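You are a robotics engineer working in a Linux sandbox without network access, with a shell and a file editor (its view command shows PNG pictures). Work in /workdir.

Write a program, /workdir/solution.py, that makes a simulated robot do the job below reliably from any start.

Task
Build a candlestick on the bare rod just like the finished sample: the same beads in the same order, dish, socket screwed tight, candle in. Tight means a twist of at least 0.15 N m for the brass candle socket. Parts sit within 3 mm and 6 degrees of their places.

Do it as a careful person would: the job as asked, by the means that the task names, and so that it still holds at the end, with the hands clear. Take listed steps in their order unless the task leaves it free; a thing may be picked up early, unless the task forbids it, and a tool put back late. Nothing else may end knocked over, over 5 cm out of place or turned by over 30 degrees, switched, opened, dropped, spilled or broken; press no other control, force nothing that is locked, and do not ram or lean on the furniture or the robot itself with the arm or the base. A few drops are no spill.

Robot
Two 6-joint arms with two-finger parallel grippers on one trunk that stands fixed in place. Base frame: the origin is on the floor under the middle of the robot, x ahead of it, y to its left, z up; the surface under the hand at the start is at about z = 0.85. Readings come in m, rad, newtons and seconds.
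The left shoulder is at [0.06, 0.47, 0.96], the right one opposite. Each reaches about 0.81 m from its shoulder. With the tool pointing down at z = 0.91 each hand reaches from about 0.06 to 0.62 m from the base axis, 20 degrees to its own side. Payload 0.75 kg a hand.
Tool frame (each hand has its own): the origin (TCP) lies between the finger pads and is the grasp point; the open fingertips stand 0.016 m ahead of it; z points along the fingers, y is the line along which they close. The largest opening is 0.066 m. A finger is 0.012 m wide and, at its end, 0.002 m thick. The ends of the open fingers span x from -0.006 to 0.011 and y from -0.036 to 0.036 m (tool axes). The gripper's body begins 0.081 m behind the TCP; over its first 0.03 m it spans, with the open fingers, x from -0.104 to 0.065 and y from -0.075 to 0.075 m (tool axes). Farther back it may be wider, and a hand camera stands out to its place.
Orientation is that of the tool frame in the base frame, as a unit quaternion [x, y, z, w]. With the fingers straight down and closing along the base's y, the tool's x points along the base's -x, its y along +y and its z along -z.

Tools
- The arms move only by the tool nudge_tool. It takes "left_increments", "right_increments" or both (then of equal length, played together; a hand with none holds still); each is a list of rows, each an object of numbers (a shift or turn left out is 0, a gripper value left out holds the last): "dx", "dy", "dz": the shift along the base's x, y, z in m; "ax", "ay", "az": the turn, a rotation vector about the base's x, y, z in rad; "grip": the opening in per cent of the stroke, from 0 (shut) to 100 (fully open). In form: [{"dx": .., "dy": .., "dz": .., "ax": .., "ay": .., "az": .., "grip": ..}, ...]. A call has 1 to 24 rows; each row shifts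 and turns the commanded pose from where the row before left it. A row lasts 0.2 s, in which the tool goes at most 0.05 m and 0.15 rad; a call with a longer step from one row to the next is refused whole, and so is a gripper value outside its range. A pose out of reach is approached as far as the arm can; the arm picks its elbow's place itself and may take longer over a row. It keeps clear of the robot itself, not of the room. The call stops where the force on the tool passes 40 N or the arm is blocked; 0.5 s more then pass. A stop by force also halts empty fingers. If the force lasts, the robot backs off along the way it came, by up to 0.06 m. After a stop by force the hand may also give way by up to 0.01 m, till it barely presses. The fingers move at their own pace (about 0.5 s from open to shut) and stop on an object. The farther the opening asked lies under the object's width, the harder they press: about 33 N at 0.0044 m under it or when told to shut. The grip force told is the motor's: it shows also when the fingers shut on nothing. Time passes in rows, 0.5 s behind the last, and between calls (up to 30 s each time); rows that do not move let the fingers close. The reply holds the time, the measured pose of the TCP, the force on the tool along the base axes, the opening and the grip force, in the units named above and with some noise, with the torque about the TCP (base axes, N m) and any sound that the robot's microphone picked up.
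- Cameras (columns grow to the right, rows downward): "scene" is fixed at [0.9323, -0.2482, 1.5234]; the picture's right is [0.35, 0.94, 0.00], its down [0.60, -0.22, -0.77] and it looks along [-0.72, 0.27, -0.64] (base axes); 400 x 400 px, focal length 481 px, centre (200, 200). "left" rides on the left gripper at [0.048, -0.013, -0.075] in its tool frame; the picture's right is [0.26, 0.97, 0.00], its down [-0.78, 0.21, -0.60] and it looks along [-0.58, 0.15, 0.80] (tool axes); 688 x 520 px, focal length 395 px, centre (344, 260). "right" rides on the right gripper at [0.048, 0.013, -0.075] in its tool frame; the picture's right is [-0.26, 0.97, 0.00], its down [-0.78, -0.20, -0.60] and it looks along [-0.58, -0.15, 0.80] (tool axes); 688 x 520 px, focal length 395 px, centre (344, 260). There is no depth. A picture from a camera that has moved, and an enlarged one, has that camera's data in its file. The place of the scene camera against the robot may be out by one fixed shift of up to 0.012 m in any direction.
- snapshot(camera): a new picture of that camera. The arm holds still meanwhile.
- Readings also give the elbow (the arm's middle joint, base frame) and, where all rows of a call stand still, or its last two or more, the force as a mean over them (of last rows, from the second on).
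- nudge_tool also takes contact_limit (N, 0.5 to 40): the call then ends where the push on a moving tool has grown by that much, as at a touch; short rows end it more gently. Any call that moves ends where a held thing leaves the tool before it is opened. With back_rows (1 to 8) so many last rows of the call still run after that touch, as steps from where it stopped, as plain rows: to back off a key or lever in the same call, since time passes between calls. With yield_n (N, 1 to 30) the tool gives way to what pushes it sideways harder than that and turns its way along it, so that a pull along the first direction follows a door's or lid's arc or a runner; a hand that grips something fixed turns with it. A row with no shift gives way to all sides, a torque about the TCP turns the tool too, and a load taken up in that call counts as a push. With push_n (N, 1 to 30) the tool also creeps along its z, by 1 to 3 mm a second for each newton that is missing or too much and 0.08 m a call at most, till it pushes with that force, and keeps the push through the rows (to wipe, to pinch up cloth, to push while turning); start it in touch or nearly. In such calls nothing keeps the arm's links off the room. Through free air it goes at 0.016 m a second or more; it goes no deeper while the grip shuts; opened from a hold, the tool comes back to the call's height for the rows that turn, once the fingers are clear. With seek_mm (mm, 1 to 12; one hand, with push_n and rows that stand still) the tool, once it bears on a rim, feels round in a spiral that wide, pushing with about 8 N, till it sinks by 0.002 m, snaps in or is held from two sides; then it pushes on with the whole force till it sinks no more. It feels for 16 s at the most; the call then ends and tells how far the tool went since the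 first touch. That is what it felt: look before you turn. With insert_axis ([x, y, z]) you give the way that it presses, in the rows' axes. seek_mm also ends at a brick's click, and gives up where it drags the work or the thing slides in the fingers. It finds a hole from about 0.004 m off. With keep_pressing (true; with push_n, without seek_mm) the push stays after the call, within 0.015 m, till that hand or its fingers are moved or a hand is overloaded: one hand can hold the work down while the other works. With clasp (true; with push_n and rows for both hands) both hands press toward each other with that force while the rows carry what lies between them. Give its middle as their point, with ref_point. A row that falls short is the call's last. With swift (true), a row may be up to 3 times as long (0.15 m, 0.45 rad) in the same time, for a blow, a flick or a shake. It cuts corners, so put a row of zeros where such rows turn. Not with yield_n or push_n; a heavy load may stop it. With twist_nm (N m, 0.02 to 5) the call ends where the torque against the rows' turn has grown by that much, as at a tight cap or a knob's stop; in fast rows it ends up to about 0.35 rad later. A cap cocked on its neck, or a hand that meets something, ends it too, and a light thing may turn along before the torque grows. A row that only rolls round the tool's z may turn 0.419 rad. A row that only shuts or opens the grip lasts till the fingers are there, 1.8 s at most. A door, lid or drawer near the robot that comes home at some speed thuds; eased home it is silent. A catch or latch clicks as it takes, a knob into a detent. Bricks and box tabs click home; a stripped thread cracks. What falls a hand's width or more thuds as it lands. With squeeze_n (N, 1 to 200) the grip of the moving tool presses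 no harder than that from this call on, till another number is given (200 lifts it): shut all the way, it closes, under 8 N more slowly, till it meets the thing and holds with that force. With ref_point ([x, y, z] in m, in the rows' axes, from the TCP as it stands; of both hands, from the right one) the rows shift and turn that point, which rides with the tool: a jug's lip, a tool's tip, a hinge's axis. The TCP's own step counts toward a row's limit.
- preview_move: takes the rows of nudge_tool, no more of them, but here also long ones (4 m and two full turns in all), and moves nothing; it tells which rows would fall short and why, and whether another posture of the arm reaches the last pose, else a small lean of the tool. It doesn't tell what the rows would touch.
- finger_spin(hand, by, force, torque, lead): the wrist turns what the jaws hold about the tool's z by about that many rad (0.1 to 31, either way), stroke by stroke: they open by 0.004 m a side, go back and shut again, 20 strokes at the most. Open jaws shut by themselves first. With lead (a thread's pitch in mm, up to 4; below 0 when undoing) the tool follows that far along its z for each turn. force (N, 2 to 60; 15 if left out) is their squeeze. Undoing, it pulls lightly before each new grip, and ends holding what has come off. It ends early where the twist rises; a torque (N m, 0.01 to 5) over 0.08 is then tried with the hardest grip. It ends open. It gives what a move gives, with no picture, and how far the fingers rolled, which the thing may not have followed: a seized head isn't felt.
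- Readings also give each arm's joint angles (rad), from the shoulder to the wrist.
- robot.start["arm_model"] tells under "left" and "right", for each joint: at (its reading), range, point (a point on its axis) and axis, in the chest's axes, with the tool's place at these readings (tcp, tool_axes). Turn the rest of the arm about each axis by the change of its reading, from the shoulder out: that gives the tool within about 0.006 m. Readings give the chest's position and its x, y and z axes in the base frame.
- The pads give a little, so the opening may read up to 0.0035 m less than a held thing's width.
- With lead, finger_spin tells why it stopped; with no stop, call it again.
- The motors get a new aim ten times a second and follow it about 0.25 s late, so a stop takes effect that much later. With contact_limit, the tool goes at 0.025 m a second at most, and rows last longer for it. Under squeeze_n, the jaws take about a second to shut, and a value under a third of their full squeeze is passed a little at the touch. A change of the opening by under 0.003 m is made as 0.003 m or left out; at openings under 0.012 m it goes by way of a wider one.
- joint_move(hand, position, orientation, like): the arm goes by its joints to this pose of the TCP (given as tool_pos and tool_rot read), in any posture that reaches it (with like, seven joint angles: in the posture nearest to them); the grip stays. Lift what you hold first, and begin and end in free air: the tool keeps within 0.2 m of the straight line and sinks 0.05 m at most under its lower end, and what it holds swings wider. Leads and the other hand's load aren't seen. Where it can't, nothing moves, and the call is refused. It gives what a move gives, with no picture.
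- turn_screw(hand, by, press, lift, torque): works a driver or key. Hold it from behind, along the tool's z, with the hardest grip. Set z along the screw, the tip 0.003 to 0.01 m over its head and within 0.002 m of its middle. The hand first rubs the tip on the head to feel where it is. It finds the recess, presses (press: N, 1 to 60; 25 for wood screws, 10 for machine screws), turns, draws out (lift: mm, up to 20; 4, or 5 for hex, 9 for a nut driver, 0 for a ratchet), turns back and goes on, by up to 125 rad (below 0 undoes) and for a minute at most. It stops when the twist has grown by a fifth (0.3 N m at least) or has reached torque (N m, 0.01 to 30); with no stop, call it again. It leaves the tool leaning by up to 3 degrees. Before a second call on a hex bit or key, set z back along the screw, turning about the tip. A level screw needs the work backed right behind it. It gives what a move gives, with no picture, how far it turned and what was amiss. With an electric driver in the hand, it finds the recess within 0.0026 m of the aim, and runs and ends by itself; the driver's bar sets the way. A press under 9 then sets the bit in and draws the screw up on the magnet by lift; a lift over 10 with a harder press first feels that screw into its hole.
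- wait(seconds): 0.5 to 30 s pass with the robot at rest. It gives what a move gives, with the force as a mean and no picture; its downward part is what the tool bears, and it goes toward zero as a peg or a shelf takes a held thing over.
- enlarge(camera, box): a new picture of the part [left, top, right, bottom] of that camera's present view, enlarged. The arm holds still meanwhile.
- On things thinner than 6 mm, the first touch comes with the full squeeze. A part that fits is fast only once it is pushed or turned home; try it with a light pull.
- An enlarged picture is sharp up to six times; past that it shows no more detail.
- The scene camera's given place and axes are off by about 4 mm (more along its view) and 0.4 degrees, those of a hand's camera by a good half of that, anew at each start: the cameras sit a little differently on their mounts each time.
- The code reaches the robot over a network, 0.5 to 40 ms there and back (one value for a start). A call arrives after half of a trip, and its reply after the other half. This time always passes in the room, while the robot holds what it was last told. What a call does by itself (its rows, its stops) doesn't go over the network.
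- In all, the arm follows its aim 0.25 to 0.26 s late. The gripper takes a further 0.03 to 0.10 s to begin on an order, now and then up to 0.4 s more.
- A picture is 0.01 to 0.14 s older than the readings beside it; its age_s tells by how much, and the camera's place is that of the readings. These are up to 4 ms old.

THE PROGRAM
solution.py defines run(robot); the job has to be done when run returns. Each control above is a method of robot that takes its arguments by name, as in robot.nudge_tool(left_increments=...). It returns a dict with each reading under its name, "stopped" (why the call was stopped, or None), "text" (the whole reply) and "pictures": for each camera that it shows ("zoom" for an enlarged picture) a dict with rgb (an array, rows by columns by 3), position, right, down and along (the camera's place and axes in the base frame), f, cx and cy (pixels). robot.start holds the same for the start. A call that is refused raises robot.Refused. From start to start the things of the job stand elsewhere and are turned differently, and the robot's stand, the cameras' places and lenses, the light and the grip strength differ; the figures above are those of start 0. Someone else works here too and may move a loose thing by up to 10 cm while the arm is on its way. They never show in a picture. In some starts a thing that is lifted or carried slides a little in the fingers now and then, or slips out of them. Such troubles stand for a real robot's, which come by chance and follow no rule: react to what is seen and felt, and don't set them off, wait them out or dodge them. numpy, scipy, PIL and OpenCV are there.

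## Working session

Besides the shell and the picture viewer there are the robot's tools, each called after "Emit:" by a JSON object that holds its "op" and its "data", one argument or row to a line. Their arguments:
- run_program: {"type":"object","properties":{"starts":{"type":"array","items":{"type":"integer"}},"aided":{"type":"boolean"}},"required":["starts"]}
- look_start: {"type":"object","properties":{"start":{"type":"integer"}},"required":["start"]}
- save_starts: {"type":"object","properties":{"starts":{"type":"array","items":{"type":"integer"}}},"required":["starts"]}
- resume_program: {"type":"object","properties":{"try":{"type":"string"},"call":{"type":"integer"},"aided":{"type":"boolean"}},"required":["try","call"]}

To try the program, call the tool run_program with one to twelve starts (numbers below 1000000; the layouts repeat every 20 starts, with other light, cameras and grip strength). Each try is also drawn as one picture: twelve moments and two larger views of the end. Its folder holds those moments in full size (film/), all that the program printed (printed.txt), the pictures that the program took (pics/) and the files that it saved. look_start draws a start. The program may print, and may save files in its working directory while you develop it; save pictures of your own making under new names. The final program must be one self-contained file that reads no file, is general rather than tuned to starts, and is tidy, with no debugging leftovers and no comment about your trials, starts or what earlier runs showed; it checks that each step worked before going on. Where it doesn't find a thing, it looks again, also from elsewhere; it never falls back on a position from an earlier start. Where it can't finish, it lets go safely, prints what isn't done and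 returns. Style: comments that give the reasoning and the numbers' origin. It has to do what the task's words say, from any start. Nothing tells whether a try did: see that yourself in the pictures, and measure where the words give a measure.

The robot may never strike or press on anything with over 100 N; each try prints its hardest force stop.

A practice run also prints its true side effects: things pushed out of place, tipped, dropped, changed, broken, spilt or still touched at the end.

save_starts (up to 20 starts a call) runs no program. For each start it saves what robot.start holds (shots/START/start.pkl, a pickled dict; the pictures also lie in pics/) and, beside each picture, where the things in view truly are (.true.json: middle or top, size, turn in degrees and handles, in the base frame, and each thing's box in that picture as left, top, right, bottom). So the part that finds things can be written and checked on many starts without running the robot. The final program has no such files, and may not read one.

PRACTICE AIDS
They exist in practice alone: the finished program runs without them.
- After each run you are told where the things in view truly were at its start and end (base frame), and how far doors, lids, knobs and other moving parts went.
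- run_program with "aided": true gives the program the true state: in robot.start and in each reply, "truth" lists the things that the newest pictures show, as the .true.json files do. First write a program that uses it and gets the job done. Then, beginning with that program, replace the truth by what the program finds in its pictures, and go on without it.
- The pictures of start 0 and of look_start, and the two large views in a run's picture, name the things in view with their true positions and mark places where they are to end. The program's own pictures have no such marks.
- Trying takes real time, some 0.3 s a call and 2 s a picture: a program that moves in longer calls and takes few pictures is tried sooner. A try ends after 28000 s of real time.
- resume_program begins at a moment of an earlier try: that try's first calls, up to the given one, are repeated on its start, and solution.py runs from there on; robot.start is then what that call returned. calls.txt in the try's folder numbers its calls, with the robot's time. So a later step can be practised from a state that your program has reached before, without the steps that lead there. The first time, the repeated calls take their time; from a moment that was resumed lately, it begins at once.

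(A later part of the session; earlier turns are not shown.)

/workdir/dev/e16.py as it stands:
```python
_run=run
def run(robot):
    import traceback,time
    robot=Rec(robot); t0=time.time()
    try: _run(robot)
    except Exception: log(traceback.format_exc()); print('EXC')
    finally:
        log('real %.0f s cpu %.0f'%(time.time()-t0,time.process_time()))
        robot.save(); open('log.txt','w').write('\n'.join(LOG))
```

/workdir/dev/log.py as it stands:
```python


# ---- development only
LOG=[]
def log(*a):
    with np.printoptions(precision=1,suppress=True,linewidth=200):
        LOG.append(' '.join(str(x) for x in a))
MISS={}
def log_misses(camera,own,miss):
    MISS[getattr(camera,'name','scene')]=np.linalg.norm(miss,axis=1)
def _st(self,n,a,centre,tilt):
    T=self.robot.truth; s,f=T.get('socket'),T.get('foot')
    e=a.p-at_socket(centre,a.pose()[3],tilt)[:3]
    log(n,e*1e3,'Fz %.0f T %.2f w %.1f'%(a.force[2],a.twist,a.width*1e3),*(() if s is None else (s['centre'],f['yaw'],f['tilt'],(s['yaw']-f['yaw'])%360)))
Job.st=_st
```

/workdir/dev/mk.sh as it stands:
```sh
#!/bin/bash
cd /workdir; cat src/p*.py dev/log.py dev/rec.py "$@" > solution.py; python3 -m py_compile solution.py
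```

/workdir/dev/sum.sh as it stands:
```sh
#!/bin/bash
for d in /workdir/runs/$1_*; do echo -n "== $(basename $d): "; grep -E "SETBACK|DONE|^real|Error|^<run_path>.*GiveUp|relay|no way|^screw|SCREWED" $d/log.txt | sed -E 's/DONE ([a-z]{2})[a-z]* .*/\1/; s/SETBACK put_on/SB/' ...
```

```bash
cd /workdir; (time python3 dev/p1.py) 2>&1 | tail -40
```

```text
 0 te:r0.6/2.6 ye:r0.6/2.8 pu:r0.45/2.8 pi:l0.6/2.8 bl:l0.6/2.9 or:l0.6/2.8 gr:r0.6/2.8 di:l0.6/2.7 so:r0.6/2.8 SCREW l 0.30 1.2 -1.2 ca:l0.7/2.9 2s
 1 te:r0.6/2.8 ye:l0.6/2.8 pu:r0.6/2.8 pi:l0.6/2.8 bl:r0.6/2.9 or:l0.45/2.7 gr:r0.6/2.9 di:l0.6/2.8 so:r0.6/2.8 SCREW l 0.00 1.4 -1.4 ca:l0.7/2.8 2s
 2 te:r0.45/2.5 ye:r0.6/2.9 pu:r0.6/2.8 pi:l0.6/2.8 bl:l0.6/2.9 or:l0.3/2.7 gr:r0.6/2.8 di:l0.6/2.4 so:r0.6/2.8 SCREW l 0.30 1.4 -1.4 ca:l0.6/3.0 2s
 3 te:r0.6/2.8 ye:r0.6/2.8 pu:r0.45/2.8 pi:l0.8/2.4 bl:r0.6/2.8 or:r0.6/3.0 gr:r0.6/2.8 di:l0.8/2.1 so:r0.6/2.9 SCREW r 0.45 1.1 -1.1 ca:r0.6/2.9 2s
 4 te:r0.6/2.8 ye:l0.6/2.8 pu:r0.45/2.8 pi:l0.6/2.8 bl:r0.6/2.8 or:r0.6/2.9 gr:r0.6/2.8 di:l0.6/2.8 so:r0.6/2.8 SCREW r 0.00 1.4 -1.4 ca:r0.6/2.9 2s
 5 te:r0.45/2.6 ye:r0.6/2.9 pu:r0.45/2.8 pi:l0.6/2.8 bl:l0.6/3.0 or:l0.6/2.8 gr:r0.6/2.8 di:l0.6/2.4 so:r0.6/2.8 SCREW r 0.60 1.1 -1.1 ca:r0.6/2.9 2s
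 6 te:l0.7/2.6 ye:l0.6/2.8 pu:l0.6/2.8 pi:l0.6/2.8 bl:l0.6/2.9 or:l0.6/2.7 gr:r0.8/2.6 di:l0.6/2.6 so:l0.8/2.5 SCREW l 0.60 1.3 -1.3 ca:RELAY 2s
 7 te:r0.6/2.8 ye:l0.6/2.8 pu:r0.45/2.8 pi:l0.6/2.1 bl:r0.6/2.8 or:l0.6/2.9 gr:r0.45/2.6 di:r0.6/3.0 so:r0.6/2.9 SCREW r 0.60 1.3 -1.3 ca:r0.6/2.9 2s
 8 te:r0.6/2.8 ye:r0.6/2.9 pu:r0.6/2.6 pi:l0.6/2.8 bl:r0.6/2.9 or:l0.6/2.9 gr:r0.6/2.8 di:l0.6/2.4(low1) so:r0.6/2.8 SCREW r 0.60 1.2 -1.2 ca:r0.6/2.9 3s
 9 te:r0.6/2.7 ye:l0.6/2.8 pu:r0.6/2.9 pi:l0.6/2.8 bl:r0.6/2.8 or:l0.6/2.5 gr:l0.6/2.9 di:l0.45/2.5 so:l0.6/3.0 SCREW l 0.00 1.4 -1.4 ca:r0.7/2.7 2s
10 te:l0.6/2.9 ye:r0.6/2.8 pu:r0.45/2.8 pi:l0.6/2.8 bl:r0.6/2.8 or:l0.6/2.8 gr:r0.6/2.8 di:l0.6/2.8 so:r0.6/2.8 SCREW l 0.15 1.4 -1.4 ca:r0.6/2.9 2s
11 te:l0.6/2.9 ye:l0.6/2.8 pu:r0.6/3.0 pi:l0.6/2.8 bl:r0.6/2.9 or:l0.6/2.8 gr:r0.6/2.9 di:l0.45/2.7 so:r0.6/2.9 SCREW l 0.00 1.4 -1.4 ca:r0.7/2.7 2s
12 te:r0.6/2.7 ye:l0.6/2.8 pu:r0.6/2.8 pi:l0.6/2.8 bl:l0.6/2.9 or:r0.6/3.0 gr:r0.6/2.8 di:l0.6/2.9 so:r0.6/2.8 SCREW r 0.30 1.3 -1.3 ca:r0.6/2.9 2s
13 te:r0.6/2.8 ye:r0.6/2.9 pu:r0.45/2.8 pi:l0.6/2.8 bl:r0.6/2.8 or:l0.6/2.9 gr:r0.6/2.8 di:r0.45/2.7 so:r0.6/2.8 SCREW r 0.00 1.4 -1.4 ca:r0.6/2.9 2s
14 te:r0.8/2.6 ye:l0.6/2.8 pu:r0.7/2.7 pi:l0.6/2.8 bl:l0.6/2.9 or:l0.6/2.8 gr:l0.6/3.0 di:l0.45/2.4 so:r0.7/2.8 SCREW l 0.00 1.4 -1.4 ca:r0.8/2.7 2s
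15 te:r0.3/2.7 ye:r0.45/2.8 pu:r0.45/2.8 pi:r0.6/2.9 bl:l0.6/2.9 or:r0.6/2.9 gr:r0.6/2.8 di:l0.6/2.8 so:r0.6/2.8 SCREW r 0.15 1.4 -1.4 ca:l0.6/3.0 2s
16 te:r0.45/2.7 ye:r0.6/2.9 pu:r0.45/2.8 pi:l0.6/2.8 bl:r0.6/2.8 or:l0.7/2.5 gr:r0.6/2.8 di:l0.6/2.3 so:r0.6/2.8 SCREW r 0.45 1.2 -1.2 ca:r0.6/2.9 2s
17 te:l0.6/2.9 ye:l0.6/2.8 pu:l0.6/2.4 pi:l0.6/2.8 bl:l0.6/2.9 or:l0.45/2.4 gr:r0.7/2.7 di:l0.3/2.4 so:r0.7/2.7 SCREW l 0.00 1.4 -1.4 ca:r0.8/2.6 2s
18 te:r0.6/2.8 ye:l0.6/2.8 pu:r0.45/2.8 pi:l0.6/2.8 bl:r0.6/2.8 or:l0.6/2.9 gr:r0.8/2.4 di:l0.6/2.2 so:r0.6/2.8 SCREW r 0.60 1.2 -1.2 ca:r0.6/2.9 2s
19 te:r0.6/2.8 ye:l0.6/2.8 pu:r0.45/2.8 pi:l0.6/2.8 bl:l0.6/2.9 or:r0.6/2.9 gr:r0.6/2.8 di:l0.6/2.9 so:r0.6/2.8 SCREW r 0.30 1.4 -1.4 ca:r0.6/2.9 2s

real	0m41.158s
user	0m40.882s
sys	0m0.428s
```

```bash
cd /workdir; dev/mk.sh dev/e16.py; wc -l solution.py
```

```text
2164 solution.py
```

Emit:
{"op": "run_program", "data": {
  "starts": [1,14,4,9,12,15,16,18],
  "aided": true
}}

```text
start 1: the program ran to its end; ended at 997 s after 835 calls; force stops 0; side effects: none; picture: runs/023_start1/film.png
truly, at the start (base frame, m): candlestick foot middle [0.335, 0.068, 0.939], turned -91.0 degrees; teal cone bead middle [0.429, -0.205, 0.86], turned -75.0 degrees; yellow ball bead middle [0.258, 0.221, 0.863], turned 102.0 degrees; purple ring bead middle [0.44, -0.031, 0.857], turned -84.0 degrees; pink drum bead middle [0.295, 0.29, 0.861], turned 147.0 degrees; black disc bead middle [0.288, -0.03, 0.856], turned -90.0 degrees; orange spindle bead middle [0.325, 0.162, 0.86], turned -95.0 degrees; green ball bead middle [0.378, -0.103, 0.863], turned -4.0 degrees; grey drip dish middle [0.433, 0.18, 0.855], turned -115.0 degrees; cream candle middle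 [0.282, -0.189, 0.89], turned 110.0 degrees; brass candle socket middle [0.332, -0.234, 0.865], turned 13.0 degrees; blue ball bead middle [0.356, -0.03, 0.863], turned -90.0 degrees; finished sample candlestick middle [0.419, 0.311, 0.98], turned -76.0 degrees; candle block middle [0.438, -0.12, 0.862], turned -90.0 degrees; red ring bead middle [0.452, 0.08, 0.857], turned -90.0 degrees; clean paper cup middle [0.55, 0.05, 0.892], turned -80.0 degrees
truly, at the end (base frame, m): candlestick foot middle [0.346, 0.072, 0.939], turned -120.0 degrees; teal cone bead middle [0.346, 0.072, 0.884], turned -122.0 degrees; yellow ball bead middle [0.347, 0.073, 0.907], turned 51.0 degrees; purple ring bead middle [0.346, 0.073, 0.927], turned -127.0 degrees; pink drum bead middle [0.347, 0.073, 0.945], turned 39.0 degrees; black disc bead middle [0.346, 0.073, 0.962], turned -82.0 degrees; orange spindle bead middle [0.346, 0.073, 0.978], turned -97.0 degrees; green ball bead middle [0.346, 0.073, 1.001], turned 11.0 degrees; grey drip dish middle [0.346, 0.073, 1.018], turned 160.0 degrees; cream candle middle [0.346, 0.073, 1.07], turned 128.0 degrees; brass candle socket middle [0.346, 0.072, 1.033], turned -88.0 degrees; finished sample candlestick middle [0.419, 0.311, 0.98], turned -76.0 degrees; clean paper cup middle [0.54, 0.335, 0.892], turned -95.0 degrees; candle block middle [0.438, -0.12, 0.862], turned -90.0 degrees; clean paper cup middle [0.55, 0.24, 0.892], turned -40.0 degrees
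truly, parts that move: scale tare button slides from 0 (shut) to 2 (open) mm: -0 at the start, -0 to -0 on the way, -0 at the end

start 14: the program ran to its end; ended at 901 s after 723 calls; force stops 0; side effects: none; picture: runs/023_start14/film.png
truly, at the start (base frame, m): candlestick foot middle [0.381, 0.083, 0.939], turned -90.0 degrees; teal cone bead middle [0.414, -0.27, 0.86], turned -11.0 degrees; yellow ball bead middle [0.332, 0.339, 0.863], turned -136.0 degrees; purple ring bead middle [0.483, -0.002, 0.857], turned -70.0 degrees; pink drum bead middle [0.333, 0.258, 0.861], turned -76.0 degrees; black disc bead middle [0.34, -0.039, 0.856], turned -99.0 degrees; orange spindle bead middle [0.36, 0.18, 0.86], turned -101.0 degrees; green ball bead middle [0.404, -0.101, 0.863], turned -147.0 degrees; grey drip dish middle [0.451, 0.187, 0.855], turned -76.0 degrees; cream candle middle [0.4, -0.206, 0.89], turned -45.0 degrees; brass candle socket middle [0.492, -0.237, 0.865], turned -156.0 degrees; finished sample candlestick middle [0.46, 0.3, 0.98], turned -75.0 degrees; steel plate middle [0.633, -0.453, 0.864], turned -90.0 degrees; steel plate middle [0.633, -0.452, 0.86], turned -90.0 degrees; red ring bead middle [0.502, 0.08, 0.857], turned -90.0 degrees; clean paper cup middle [0.59, 0.335, 0.892], turned -95.0 degrees
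truly, at the end (base frame, m): candlestick foot middle [0.382, 0.082, 0.939], turned -111.0 degrees; teal cone bead middle [0.383, 0.082, 0.884], turned -11.0 degrees; yellow ball bead middle [0.382, 0.082, 0.907], turned 161.0 degrees; purple ring bead middle [0.383, 0.082, 0.927], turned -60.0 degrees; pink drum bead middle [0.382, 0.081, 0.945], turned -135.0 degrees; black disc bead middle [0.383, 0.082, 0.962], turned -88.0 degrees; orange spindle bead middle [0.382, 0.082, 0.978], turned -94.0 degrees; green ball bead middle [0.382, 0.082, 1.001], turned -151.0 degrees; grey drip dish middle [0.382, 0.082, 1.018], turned -110.0 degrees; cream candle middle [0.383, 0.082, 1.07], turned -60.0 degrees; brass candle socket middle [0.382, 0.082, 1.033], turned 135.0 degrees; finished sample candlestick middle [0.46, 0.3, 0.98], turned -75.0 degrees
truly, parts that move: scale tare button slides from 0 (shut) to 2 (open) mm: -0 at the start, -0 to -0 on the way, -0 at the end

start 4: the program ran to its end; ended at 1424 s after 1129 calls; force stops 0; side effects: none; picture: runs/023_start4/film.png
truly, at the start (base frame, m): candlestick foot middle [0.32, -0.03, 0.939], turned -97.0 degrees; teal cone bead middle [0.312, -0.348, 0.86], turned -11.0 degrees; yellow ball bead middle [0.274, 0.245, 0.863], turned 101.0 degrees; purple ring bead middle [0.471, -0.152, 0.857], turned -83.0 degrees; pink drum bead middle [0.379, 0.116, 0.861], turned 168.0 degrees; black disc bead middle [0.279, -0.136, 0.856], turned -93.0 degrees; orange spindle bead middle [0.292, 0.091, 0.86], turned -97.0 degrees; green ball bead middle [0.267, -0.213, 0.863], turned -6.0 degrees; grey drip dish middle [0.446, 0.101, 0.854], turned -4.0 degrees; cream candle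 middle [0.295, -0.274, 0.89], turned -43.0 degrees; brass candle socket middle [0.405, -0.297, 0.865], turned 151.0 degrees; blue ball bead middle [0.356, -0.13, 0.863], turned -90.0 degrees; finished sample candlestick middle [0.404, 0.215, 0.98], turned -75.0 degrees; red ring bead middle [0.452, -0.02, 0.857], turned -90.0 degrees; candle block middle [0.438, -0.22, 0.862], turned -90.0 degrees; clean paper cup middle [0.55, -0.05, 0.892], turned -80.0 degrees
truly, at the end (base frame, m): candlestick foot middle [0.317, -0.036, 0.939], turned 54.0 degrees; teal cone bead middle [0.317, -0.036, 0.884], turned 157.0 degrees; yellow ball bead middle [0.318, -0.036, 0.907], turned -149.0 degrees; purple ring bead middle [0.318, -0.036, 0.927], turned 74.0 degrees; pink drum bead middle [0.317, -0.035, 0.945], turned -116.0 degrees; black disc bead middle [0.318, -0.035, 0.962], turned 129.0 degrees; orange spindle bead middle [0.318, -0.036, 0.978], turned 87.0 degrees; green ball bead middle [0.318, -0.036, 1.001], turned -165.0 degrees; grey drip dish middle [0.318, -0.035, 1.018], turned 86.0 degrees; cream candle middle [0.317, -0.036, 1.07], turned -58.0 degrees; brass candle socket middle [0.317, -0.036, 1.033], turned -122.0 degrees; finished sample candlestick middle [0.404, 0.215, 0.98], turned -75.0 degrees; candle block middle [0.438, -0.22, 0.862], turned -90.0 degrees; blue ball bead middle [0.356, -0.13, 0.863], turned -90.0 degrees; scale tare button middle [0.544, -0.285, 0.869], slid to -0.0 (shut 0.0, open 0.002); clean paper cup middle [0.54, 0.235, 0.892], turned -95.0 degrees
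truly, parts that move: scale tare button slides from 0 (shut) to 2 (open) mm: -0 at the start, -0 to -0 on the way, -0 at the end
Not confirmed: the socket may not be tight: it took only 0.17 N m.

start 9: the program ran to its end; ended at 939 s after 769 calls; force stops 0; side effects: none; picture: runs/023_start9/film.png
truly, at the start (base frame, m): candlestick foot middle [0.303, 0.098, 0.939], turned 9.0 degrees; teal cone bead middle [0.36, -0.174, 0.86], turned -18.0 degrees; yellow ball bead middle [0.298, 0.207, 0.863], turned -8.0 degrees; purple ring bead middle [0.421, -0.015, 0.857], turned -65.0 degrees; pink drum bead middle [0.29, 0.326, 0.861], turned 28.0 degrees; black disc bead middle [0.278, -0.003, 0.856], turned -86.0 degrees; orange spindle bead middle [0.361, 0.201, 0.86], turned -97.0 degrees; green ball bead middle [0.278, -0.139, 0.863], turned -131.0 degrees; grey drip dish middle [0.438, 0.2, 0.855], turned -93.0 degrees; cream candle middle [0.277, -0.277, 0.89], turned 55.0 degrees; brass candle socket middle [0.334, -0.105, 0.865], turned -121.0 degrees; finished sample candlestick middle [0.405, 0.301, 0.98], turned -86.0 degrees; steel plate middle [0.583, -0.453, 0.864], turned -90.0 degrees; steel plate middle [0.583, -0.452, 0.86], turned -90.0 degrees; clean paper cup middle [0.54, 0.335, 0.892], turned -95.0 degrees; clean paper cup middle [0.55, 0.24, 0.892], turned -40.0 degrees
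truly, at the end (base frame, m): candlestick foot middle [0.295, 0.112, 0.939], turned -14.0 degrees; teal cone bead middle [0.294, 0.113, 0.884], turned -79.0 degrees; yellow ball bead middle [0.295, 0.113, 0.907], turned -58.0 degrees; purple ring bead middle [0.295, 0.112, 0.927], turned -38.0 degrees; pink drum bead middle [0.295, 0.113, 0.945], turned -36.0 degrees; black disc bead middle [0.294, 0.113, 0.962], turned -73.0 degrees; orange spindle bead middle [0.295, 0.113, 0.978], turned -77.0 degrees; green ball bead middle [0.295, 0.113, 1.001], turned -160.0 degrees; grey drip dish middle [0.295, 0.113, 1.018], turned 143.0 degrees; cream candle middle [0.295, 0.112, 1.07], turned 46.0 degrees; brass candle socket middle [0.295, 0.112, 1.033], turned 168.0 degrees; finished sample candlestick middle [0.405, 0.301, 0.98], turned -86.0 degrees; clean paper cup middle [0.54, 0.335, 0.892], turned -95.0 degrees; candle block middle [0.438, -0.12, 0.862], turned -90.0 degrees; clean paper cup middle [0.55, 0.24, 0.892], turned -40.0 degrees
truly, parts that move: scale tare button slides from 0 (shut) to 2 (open) mm: -0 at the start, -0 to -0 on the way, -0 at the end

start 12: the program ran to its end; ended at 911 s after 731 calls; force stops 0; side effects: none; picture: runs/023_start12/film.png
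truly, at the start (base frame, m): candlestick foot middle [0.338, -0.023, 0.939], turned -91.0 degrees; teal cone bead middle [0.295, -0.207, 0.86], turned 75.0 degrees; yellow ball bead middle [0.242, -0.06, 0.863], turned -91.0 degrees; purple ring bead middle [0.442, -0.136, 0.857], turned -89.0 degrees; pink drum bead middle [0.282, 0.209, 0.861], turned -26.0 degrees; black disc bead middle [0.278, -0.131, 0.856], turned -95.0 degrees; orange spindle bead middle [0.272, 0.125, 0.86], turned -58.0 degrees; green ball bead middle [0.363, -0.241, 0.863], turned -29.0 degrees; grey drip dish middle [0.377, 0.089, 0.854], turned -58.0 degrees; cream candle middle [0.345, -0.358, 0.89], turned 115.0 degrees; brass candle socket middle [0.448, -0.335, 0.865], turned 158.0 degrees; blue ball bead middle [0.356, -0.13, 0.863], turned -90.0 degrees; finished sample candlestick middle [0.41, 0.208, 0.98], turned -75.0 degrees; red ring bead middle [0.452, -0.02, 0.857], turned -90.0 degrees; candle block middle [0.438, -0.22, 0.862], turned -90.0 degrees; clean paper cup middle [0.54, 0.045, 0.892], turned -125.0 degrees
truly, at the end (base frame, m): candlestick foot middle [0.344, -0.046, 0.939], turned -139.0 degrees; teal cone bead middle [0.345, -0.045, 0.884], turned 54.0 degrees; yellow ball bead middle [0.345, -0.045, 0.907], turned -139.0 degrees; purple ring bead middle [0.345, -0.046, 0.927], turned 180.0 degrees; pink drum bead middle [0.345, -0.045, 0.945], turned -135.0 degrees; black disc bead middle [0.345, -0.045, 0.962], turned -158.0 degrees; orange spindle bead middle [0.345, -0.045, 0.978], turned -108.0 degrees; green ball bead middle [0.345, -0.045, 1.001], turned -14.0 degrees; grey drip dish middle [0.345, -0.045, 1.018], turned -145.0 degrees;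 cream candle middle [0.345, -0.045, 1.07], turned 115.0 degrees; brass candle socket middle [0.344, -0.046, 1.033], turned 46.0 degrees; finished sample candlestick middle [0.41, 0.208, 0.98], turned -75.0 degrees; candle block middle [0.438, -0.22, 0.862], turned -90.0 degrees; blue ball bead middle [0.356, -0.13, 0.863], turned -90.0 degrees; scale tare button middle [0.544, -0.285, 0.869], slid to -0.0 (shut 0.0, open 0.002); clean paper cup middle [0.54, 0.235, 0.892], turned -95.0 degrees
truly, parts that move: scale tare button slides from 0 (shut) to 2 (open) mm: -0 at the start, -0 to -0 on the way, -0 at the end

start 15: the program ran to its end; ended at 1025 s after 858 calls; force stops 0; side effects: none; picture: runs/023_start15/film.png
truly, at the start (base frame, m): candlestick foot middle [0.346, -0.037, 0.939], turned -90.0 degrees; teal cone bead middle [0.359, -0.215, 0.86], turned -2.0 degrees; yellow ball bead middle [0.242, 0.091, 0.863], turned -104.0 degrees; purple ring bead middle [0.444, -0.11, 0.857], turned -88.0 degrees; pink drum bead middle [0.271, 0.176, 0.861], turned -119.0 degrees; black disc bead middle [0.25, -0.006, 0.856], turned 87.0 degrees; orange spindle bead middle [0.309, 0.096, 0.86], turned -83.0 degrees; green ball bead middle [0.287, -0.203, 0.863], turned 97.0 degrees; grey drip dish middle [0.409, 0.089, 0.855], turned -110.0 degrees; cream candle middle [0.268, -0.148, 0.89], turned -34.0 degrees; brass candle socket middle [0.339, -0.333, 0.865], turned 165.0 degrees; finished sample candlestick middle [0.38, 0.207, 0.98], turned -73.0 degrees; blue ball bead middle [0.356, -0.13, 0.863], turned -90.0 degrees; candle block middle [0.438, -0.22, 0.862], turned -90.0 degrees; red ring bead middle [0.452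, -0.02, 0.857], turned -90.0 degrees; clean paper cup middle [0.54, 0.045, 0.892], turned -125.0 degrees
truly, at the end (base frame, m): candlestick foot middle [0.341, -0.03, 0.939], turned -59.0 degrees; teal cone bead middle [0.341, -0.03, 0.884], turned 88.0 degrees; yellow ball bead middle [0.341, -0.031, 0.907], turned -80.0 degrees; purple ring bead middle [0.341, -0.03, 0.927], turned -44.0 degrees; pink drum bead middle [0.341, -0.031, 0.945], turned -86.0 degrees; black disc bead middle [0.341, -0.03, 0.962], turned 87.0 degrees; orange spindle bead middle [0.341, -0.03, 0.978], turned -45.0 degrees; green ball bead middle [0.341, -0.03, 1.001], turned 90.0 degrees; grey drip dish middle [0.342, -0.03, 1.018], turned -114.0 degrees; cream candle middle [0.341, -0.031, 1.07], turned -31.0 degrees; brass candle socket middle [0.341, -0.03, 1.033], turned 129.0 degrees; finished sample candlestick middle [0.38, 0.207, 0.98], turned -73.0 degrees; candle block middle [0.438, -0.22, 0.862], turned -90.0 degrees; blue ball bead middle [0.356, -0.13, 0.863], turned -90.0 degrees; scale tare button middle [0.544, -0.285, 0.869], slid to -0.0 (shut 0.0, open 0.002); clean paper cup middle [0.54, 0.235, 0.892], turned -95.0 degrees
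truly, parts that move: scale tare button slides from 0 (shut) to 2 (open) mm: -0 at the start, -0 to -0 on the way, -0 at the end

start 16: the program ran to its end; ended at 957 s after 782 calls; force stops 0; side effects: none; picture: runs/023_start16/film.png
truly, at the start (base frame, m): candlestick foot middle [0.375, -0.027, 0.939], turned -97.0 degrees; teal cone bead middle [0.43, -0.305, 0.86], turned 54.0 degrees; yellow ball bead middle [0.309, 0.089, 0.863], turned -88.0 degrees; purple ring bead middle [0.496, -0.099, 0.857], turned -5.0 degrees; pink drum bead middle [0.31, 0.205, 0.861], turned 89.0 degrees; black disc bead middle [0.331, -0.137, 0.856], turned 73.0 degrees; orange spindle bead middle [0.404, 0.083, 0.86], turned -84.0 degrees; green ball bead middle [0.332, -0.318, 0.863], turned -110.0 degrees; grey drip dish middle [0.479, 0.054, 0.855], turned -97.0 degrees; cream candle middle [0.456, -0.405, 0.89], turned -156.0 degrees; brass candle socket middle [0.353, -0.232, 0.865], turned -45.0 degrees; finished sample candlestick middle [0.409, 0.193, 0.98], turned -97.0 degrees; blue ball bead middle [0.406, -0.13, 0.863], turned -90.0 degrees; red ring bead middle [0.502, -0.02, 0.857], turned -90.0 degrees; candle block middle [0.488, -0.22, 0.862], turned -90.0 degrees; clean paper cup middle [0.6, 0.14, 0.892], turned -40.0 degrees
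truly, at the end (base frame, m): candlestick foot middle [0.366, -0.053, 0.939], turned -175.0 degrees; teal cone bead middle [0.365, -0.053, 0.884], turned 42.0 degrees; yellow ball bead middle [0.365, -0.052, 0.907], turned -142.0 degrees; purple ring bead middle [0.365, -0.052, 0.927], turned -70.0 degrees; pink drum bead middle [0.366, -0.052, 0.945], turned -43.0 degrees; black disc bead middle [0.365, -0.053, 0.962], turned 41.0 degrees; orange spindle bead middle [0.365, -0.052, 0.978], turned 163.0 degrees; green ball bead middle [0.366, -0.052, 1.001], turned 155.0 degrees; grey drip dish middle [0.365, -0.053, 1.018], turned -174.0 degrees; cream candle middle [0.366, -0.053, 1.07], turned -144.0 degrees; brass candle socket middle [0.366, -0.053, 1.033], turned 159.0 degrees; finished sample candlestick middle [0.409, 0.193, 0.98], turned -97.0 degrees; blue ball bead middle [0.406, -0.13, 0.863], turned -90.0 degrees; candle block middle [0.488, -0.22, 0.862], turned -90.0 degrees
truly, parts that move: scale tare button slides from 0 (shut) to 2 (open) mm: -0 at the start, -0 to -0 on the way, -0 at the end

start 18: the program ran to its end; ended at 1300 s after 1109 calls; force stops 0; side effects: none; picture: runs/023_start18/film.png
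truly, at the start (base frame, m): candlestick foot middle [0.395, -0.02, 0.939], turned -90.0 degrees; teal cone bead middle [0.353, -0.244, 0.86], turned 18.0 degrees; yellow ball bead middle [0.31, -0.012, 0.863], turned -113.0 degrees; purple ring bead middle [0.48, -0.126, 0.857], turned 170.0 degrees; pink drum bead middle [0.314, 0.169, 0.861], turned 22.0 degrees; black disc bead middle [0.346, -0.118, 0.856], turned -105.0 degrees; orange spindle bead middle [0.379, 0.092, 0.86], turned 43.0 degrees; green ball bead middle [0.459, -0.299, 0.863], turned -41.0 degrees; grey drip dish middle [0.482, 0.108, 0.855], turned -94.0 degrees; cream candle middle [0.387, -0.317, 0.89], turned 171.0 degrees; brass candle socket middle [0.42, -0.212, 0.865], turned 38.0 degrees; blue ball bead middle [0.406, -0.13, 0.863], turned -90.0 degrees; finished sample candlestick middle [0.444, 0.211, 0.98], turned -82.0 degrees; red ring bead middle [0.502, -0.02, 0.857], turned -90.0 degrees; candle block middle [0.488, -0.22, 0.862], turned -90.0 degrees; clean paper cup middle [0.6, -0.05, 0.892], turned -80.0 degrees
truly, at the end (base frame, m): candlestick foot middle [0.407, -0.069, 0.939], turned -163.0 degrees; teal cone bead middle [0.407, -0.07, 0.884], turned 22.0 degrees; yellow ball bead middle [0.406, -0.069, 0.907], turned 140.0 degrees; purple ring bead middle [0.406, -0.069, 0.927], turned 140.0 degrees; pink drum bead middle [0.407, -0.069, 0.945], turned -101.0 degrees; black disc bead middle [0.407, -0.07, 0.962], turned -134.0 degrees; orange spindle bead middle [0.407, -0.07, 0.978], turned -71.0 degrees; green ball bead middle [0.407, -0.069, 1.001], turned -137.0 degrees; grey drip dish middle [0.407, -0.07, 1.018], turned 151.0 degrees; cream candle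 middle [0.407, -0.069, 1.07], turned -138.0 degrees; brass candle socket middle [0.407, -0.069, 1.033], turned -14.0 degrees; finished sample candlestick middle [0.444, 0.211, 0.98], turned -82.0 degrees; blue ball bead middle [0.404, -0.137, 0.863], turned -83.0 degrees; candle block middle [0.488, -0.22, 0.862], turned -90.0 degrees
truly, parts that move: scale tare button slides from 0 (shut) to 2 (open) mm: -0 at the start, -0 to -0 on the way, -0 at the end
Not confirmed: the socket may not be tight: it took only 0.16 N m.
```

```bash
cd /workdir; dev/sum.sh 023; cat dev/t1.py; python3 dev/t1.py 023
```

```text
== 023_start1: te;ye;pu;pi;bl;or;gr;di;screw left tilt 0.00 1.4 -1.4;SCREWED proofs 1 most 0.206 strained 23 level 0.0;so;ca;real 1291 s cpu 23;

== 023_start12: te;ye;pu;pi;bl;or;gr;di;screw right tilt 0.30 1.3 -1.3;SCREWED proofs 2 most 0.213 strained 4 level 0.0;so;ca;real 1177 s cpu 20;

== 023_start14: te;ye;pu;pi;SB ('black',) it isn't where it was 213;bl;or;gr;di;screw left tilt 0.00 1.4 -1.4;SCREWED proofs 2 most 0.233 strained 5 level 0.0;so;ca;real 1139 s cpu 20;

== 023_start15: te;ye;pu;pi;bl;or;gr;di;screw right tilt 0.30 1.4 -1.4;SCREWED proofs 0 most 0.198 strained 30 level 0.3;so;ca;real 1369 s cpu 21;

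== 023_start16: te;ye;pu;pi;bl;or;gr;di;screw right tilt 0.45 1.2 -1.2;SB ('socket',) the socket isn't where it was 692;screw right tilt 0.15 1.4 -1.4;SCREWED proofs 2 most 0.247 strained 4 level 0.0;so;ca;real 1217 s cpu 22;

== 023_start18: te;ye;pu;pi;bl;or;gr;di;screw right tilt 0.45 1.0 -1.0;SB ('socket',) the socket isn't where it was 748;screw right tilt 0.30 1.2 -1.2;SCREWED proofs 0 most 0.157 strained 4 level 0.0;so;ca;real 1795 s cpu 24;

Not confirmed: the socket may not be tight: it took only 0.16 N m.
== 023_start4: te;ye;pu;pi;bl;or;gr;di;screw right tilt 0.00 1.4 -1.4;SB ('socket',) stopped in row 2 (right hand): the held thing left the tool; the commanded pose is now the measured one 764;screw right tilt 0.00 1.4 -1.4;SCREWED proofs 0 most 0.173 strained 18 level 0.0;so;ca;real 1964 s cpu 24;

Not confirmed: the socket may not be tight: it took only 0.17 N m.
== 023_start9: te;ye;pu;pi;bl;SB ('orange',) it isn't where it was 258;or;gr;di;screw left tilt 0.00 1.4 -1.4;SCREWED proofs 2 most 0.215 strained 12 level 0.0;so;ca;real 1208 s cpu 21;

import sys,glob,pickle,numpy as np,os,re,cv2
def series(d):
    D=pickle.load(open(d+'/log.pkl','rb')); T={}; out=[]; last=None; rel=0
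    for r in D['log']:
        for t in r.get('truth') or []:
            if 'socket' in t['name']: T['s']=t
            if 'candlestick foot' in t['name']: T['f']=t
        if 's' not in T or 'left_tool_pos' not in r: continue
        s,f=T['s'],T['f']
        if np.hypot(s['centre'][0]-f['centre'][0],s['centre'][1]-f['centre'][1])<0.012 and 1.02<s['centre'][2]<1.0405:
            a=s['yaw']-f['yaw']
            if last is not None: rel-=((a-last+200)%360-200)
            last=a
            h=min(('left','right'),key=lambda h:np.linalg.norm(np.array(r[h+'_tool_pos'])-s['centre']))
            rows=r['args'].get(h+'_increments',[])
            turning=r[h+'_grasp_force']>8 and sum(x.get('az',0) for x in rows)<-0.05
            out.append((r['n'],rel,r[h+'_wrist_torque'][2],turning,f['yaw'],f['tilt'],s['centre'][2],r[h+'_ft_force'][2],r[h+'_grasp_force']))
    return np.array(out)
if __name__=='__main__':
    ds=sorted(sum([glob.glob('/workdir/runs/'+a+'*') for a in sys.argv[1:]],[])); ims=[]
    for d in ds:
        S=series(d)
        if len(S)<20: continue
        im=np.full((260,800,3),255,np.uint8); P=lambda x,y:(int((x-1700)*1.2),int(230-y*500))
        for y in (0,.1,.15,.2,.3,.4): cv2.line(im,P(1700,y),P(2400,y),(200,200,200) if y!=.15 else (0,200,0)); cv2.putText(im,str(y),P(1700,y),0,.35,(0,0,0))
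        for x in range(1800,2400,90): cv2.line(im,P(x,0),P(x,.45),(200,200,200)); cv2.putText(im,str(x),P(x,-.04),0,.35,(0,0,0))
        for r in S[S[:,3]>0]: cv2.circle(im,P(r[1],r[2]),3,(0,0,255) if r[5]>1 else (255,0,0),-1)
        cv2.putText(im,os.path.basename(d)+' end %d grip %.0f'%(S[-1,1],S[:,8].max()),(40,15),0,.5,(0,0,0)); ims.append(im)
    if len(ims)%2: ims.append(ims[0]*0)
    cv2.imwrite('/workdir/dev/m.png',np.vstack([np.hstack(ims[i:i+2]) for i in range(0,len(ims),2)]))
```

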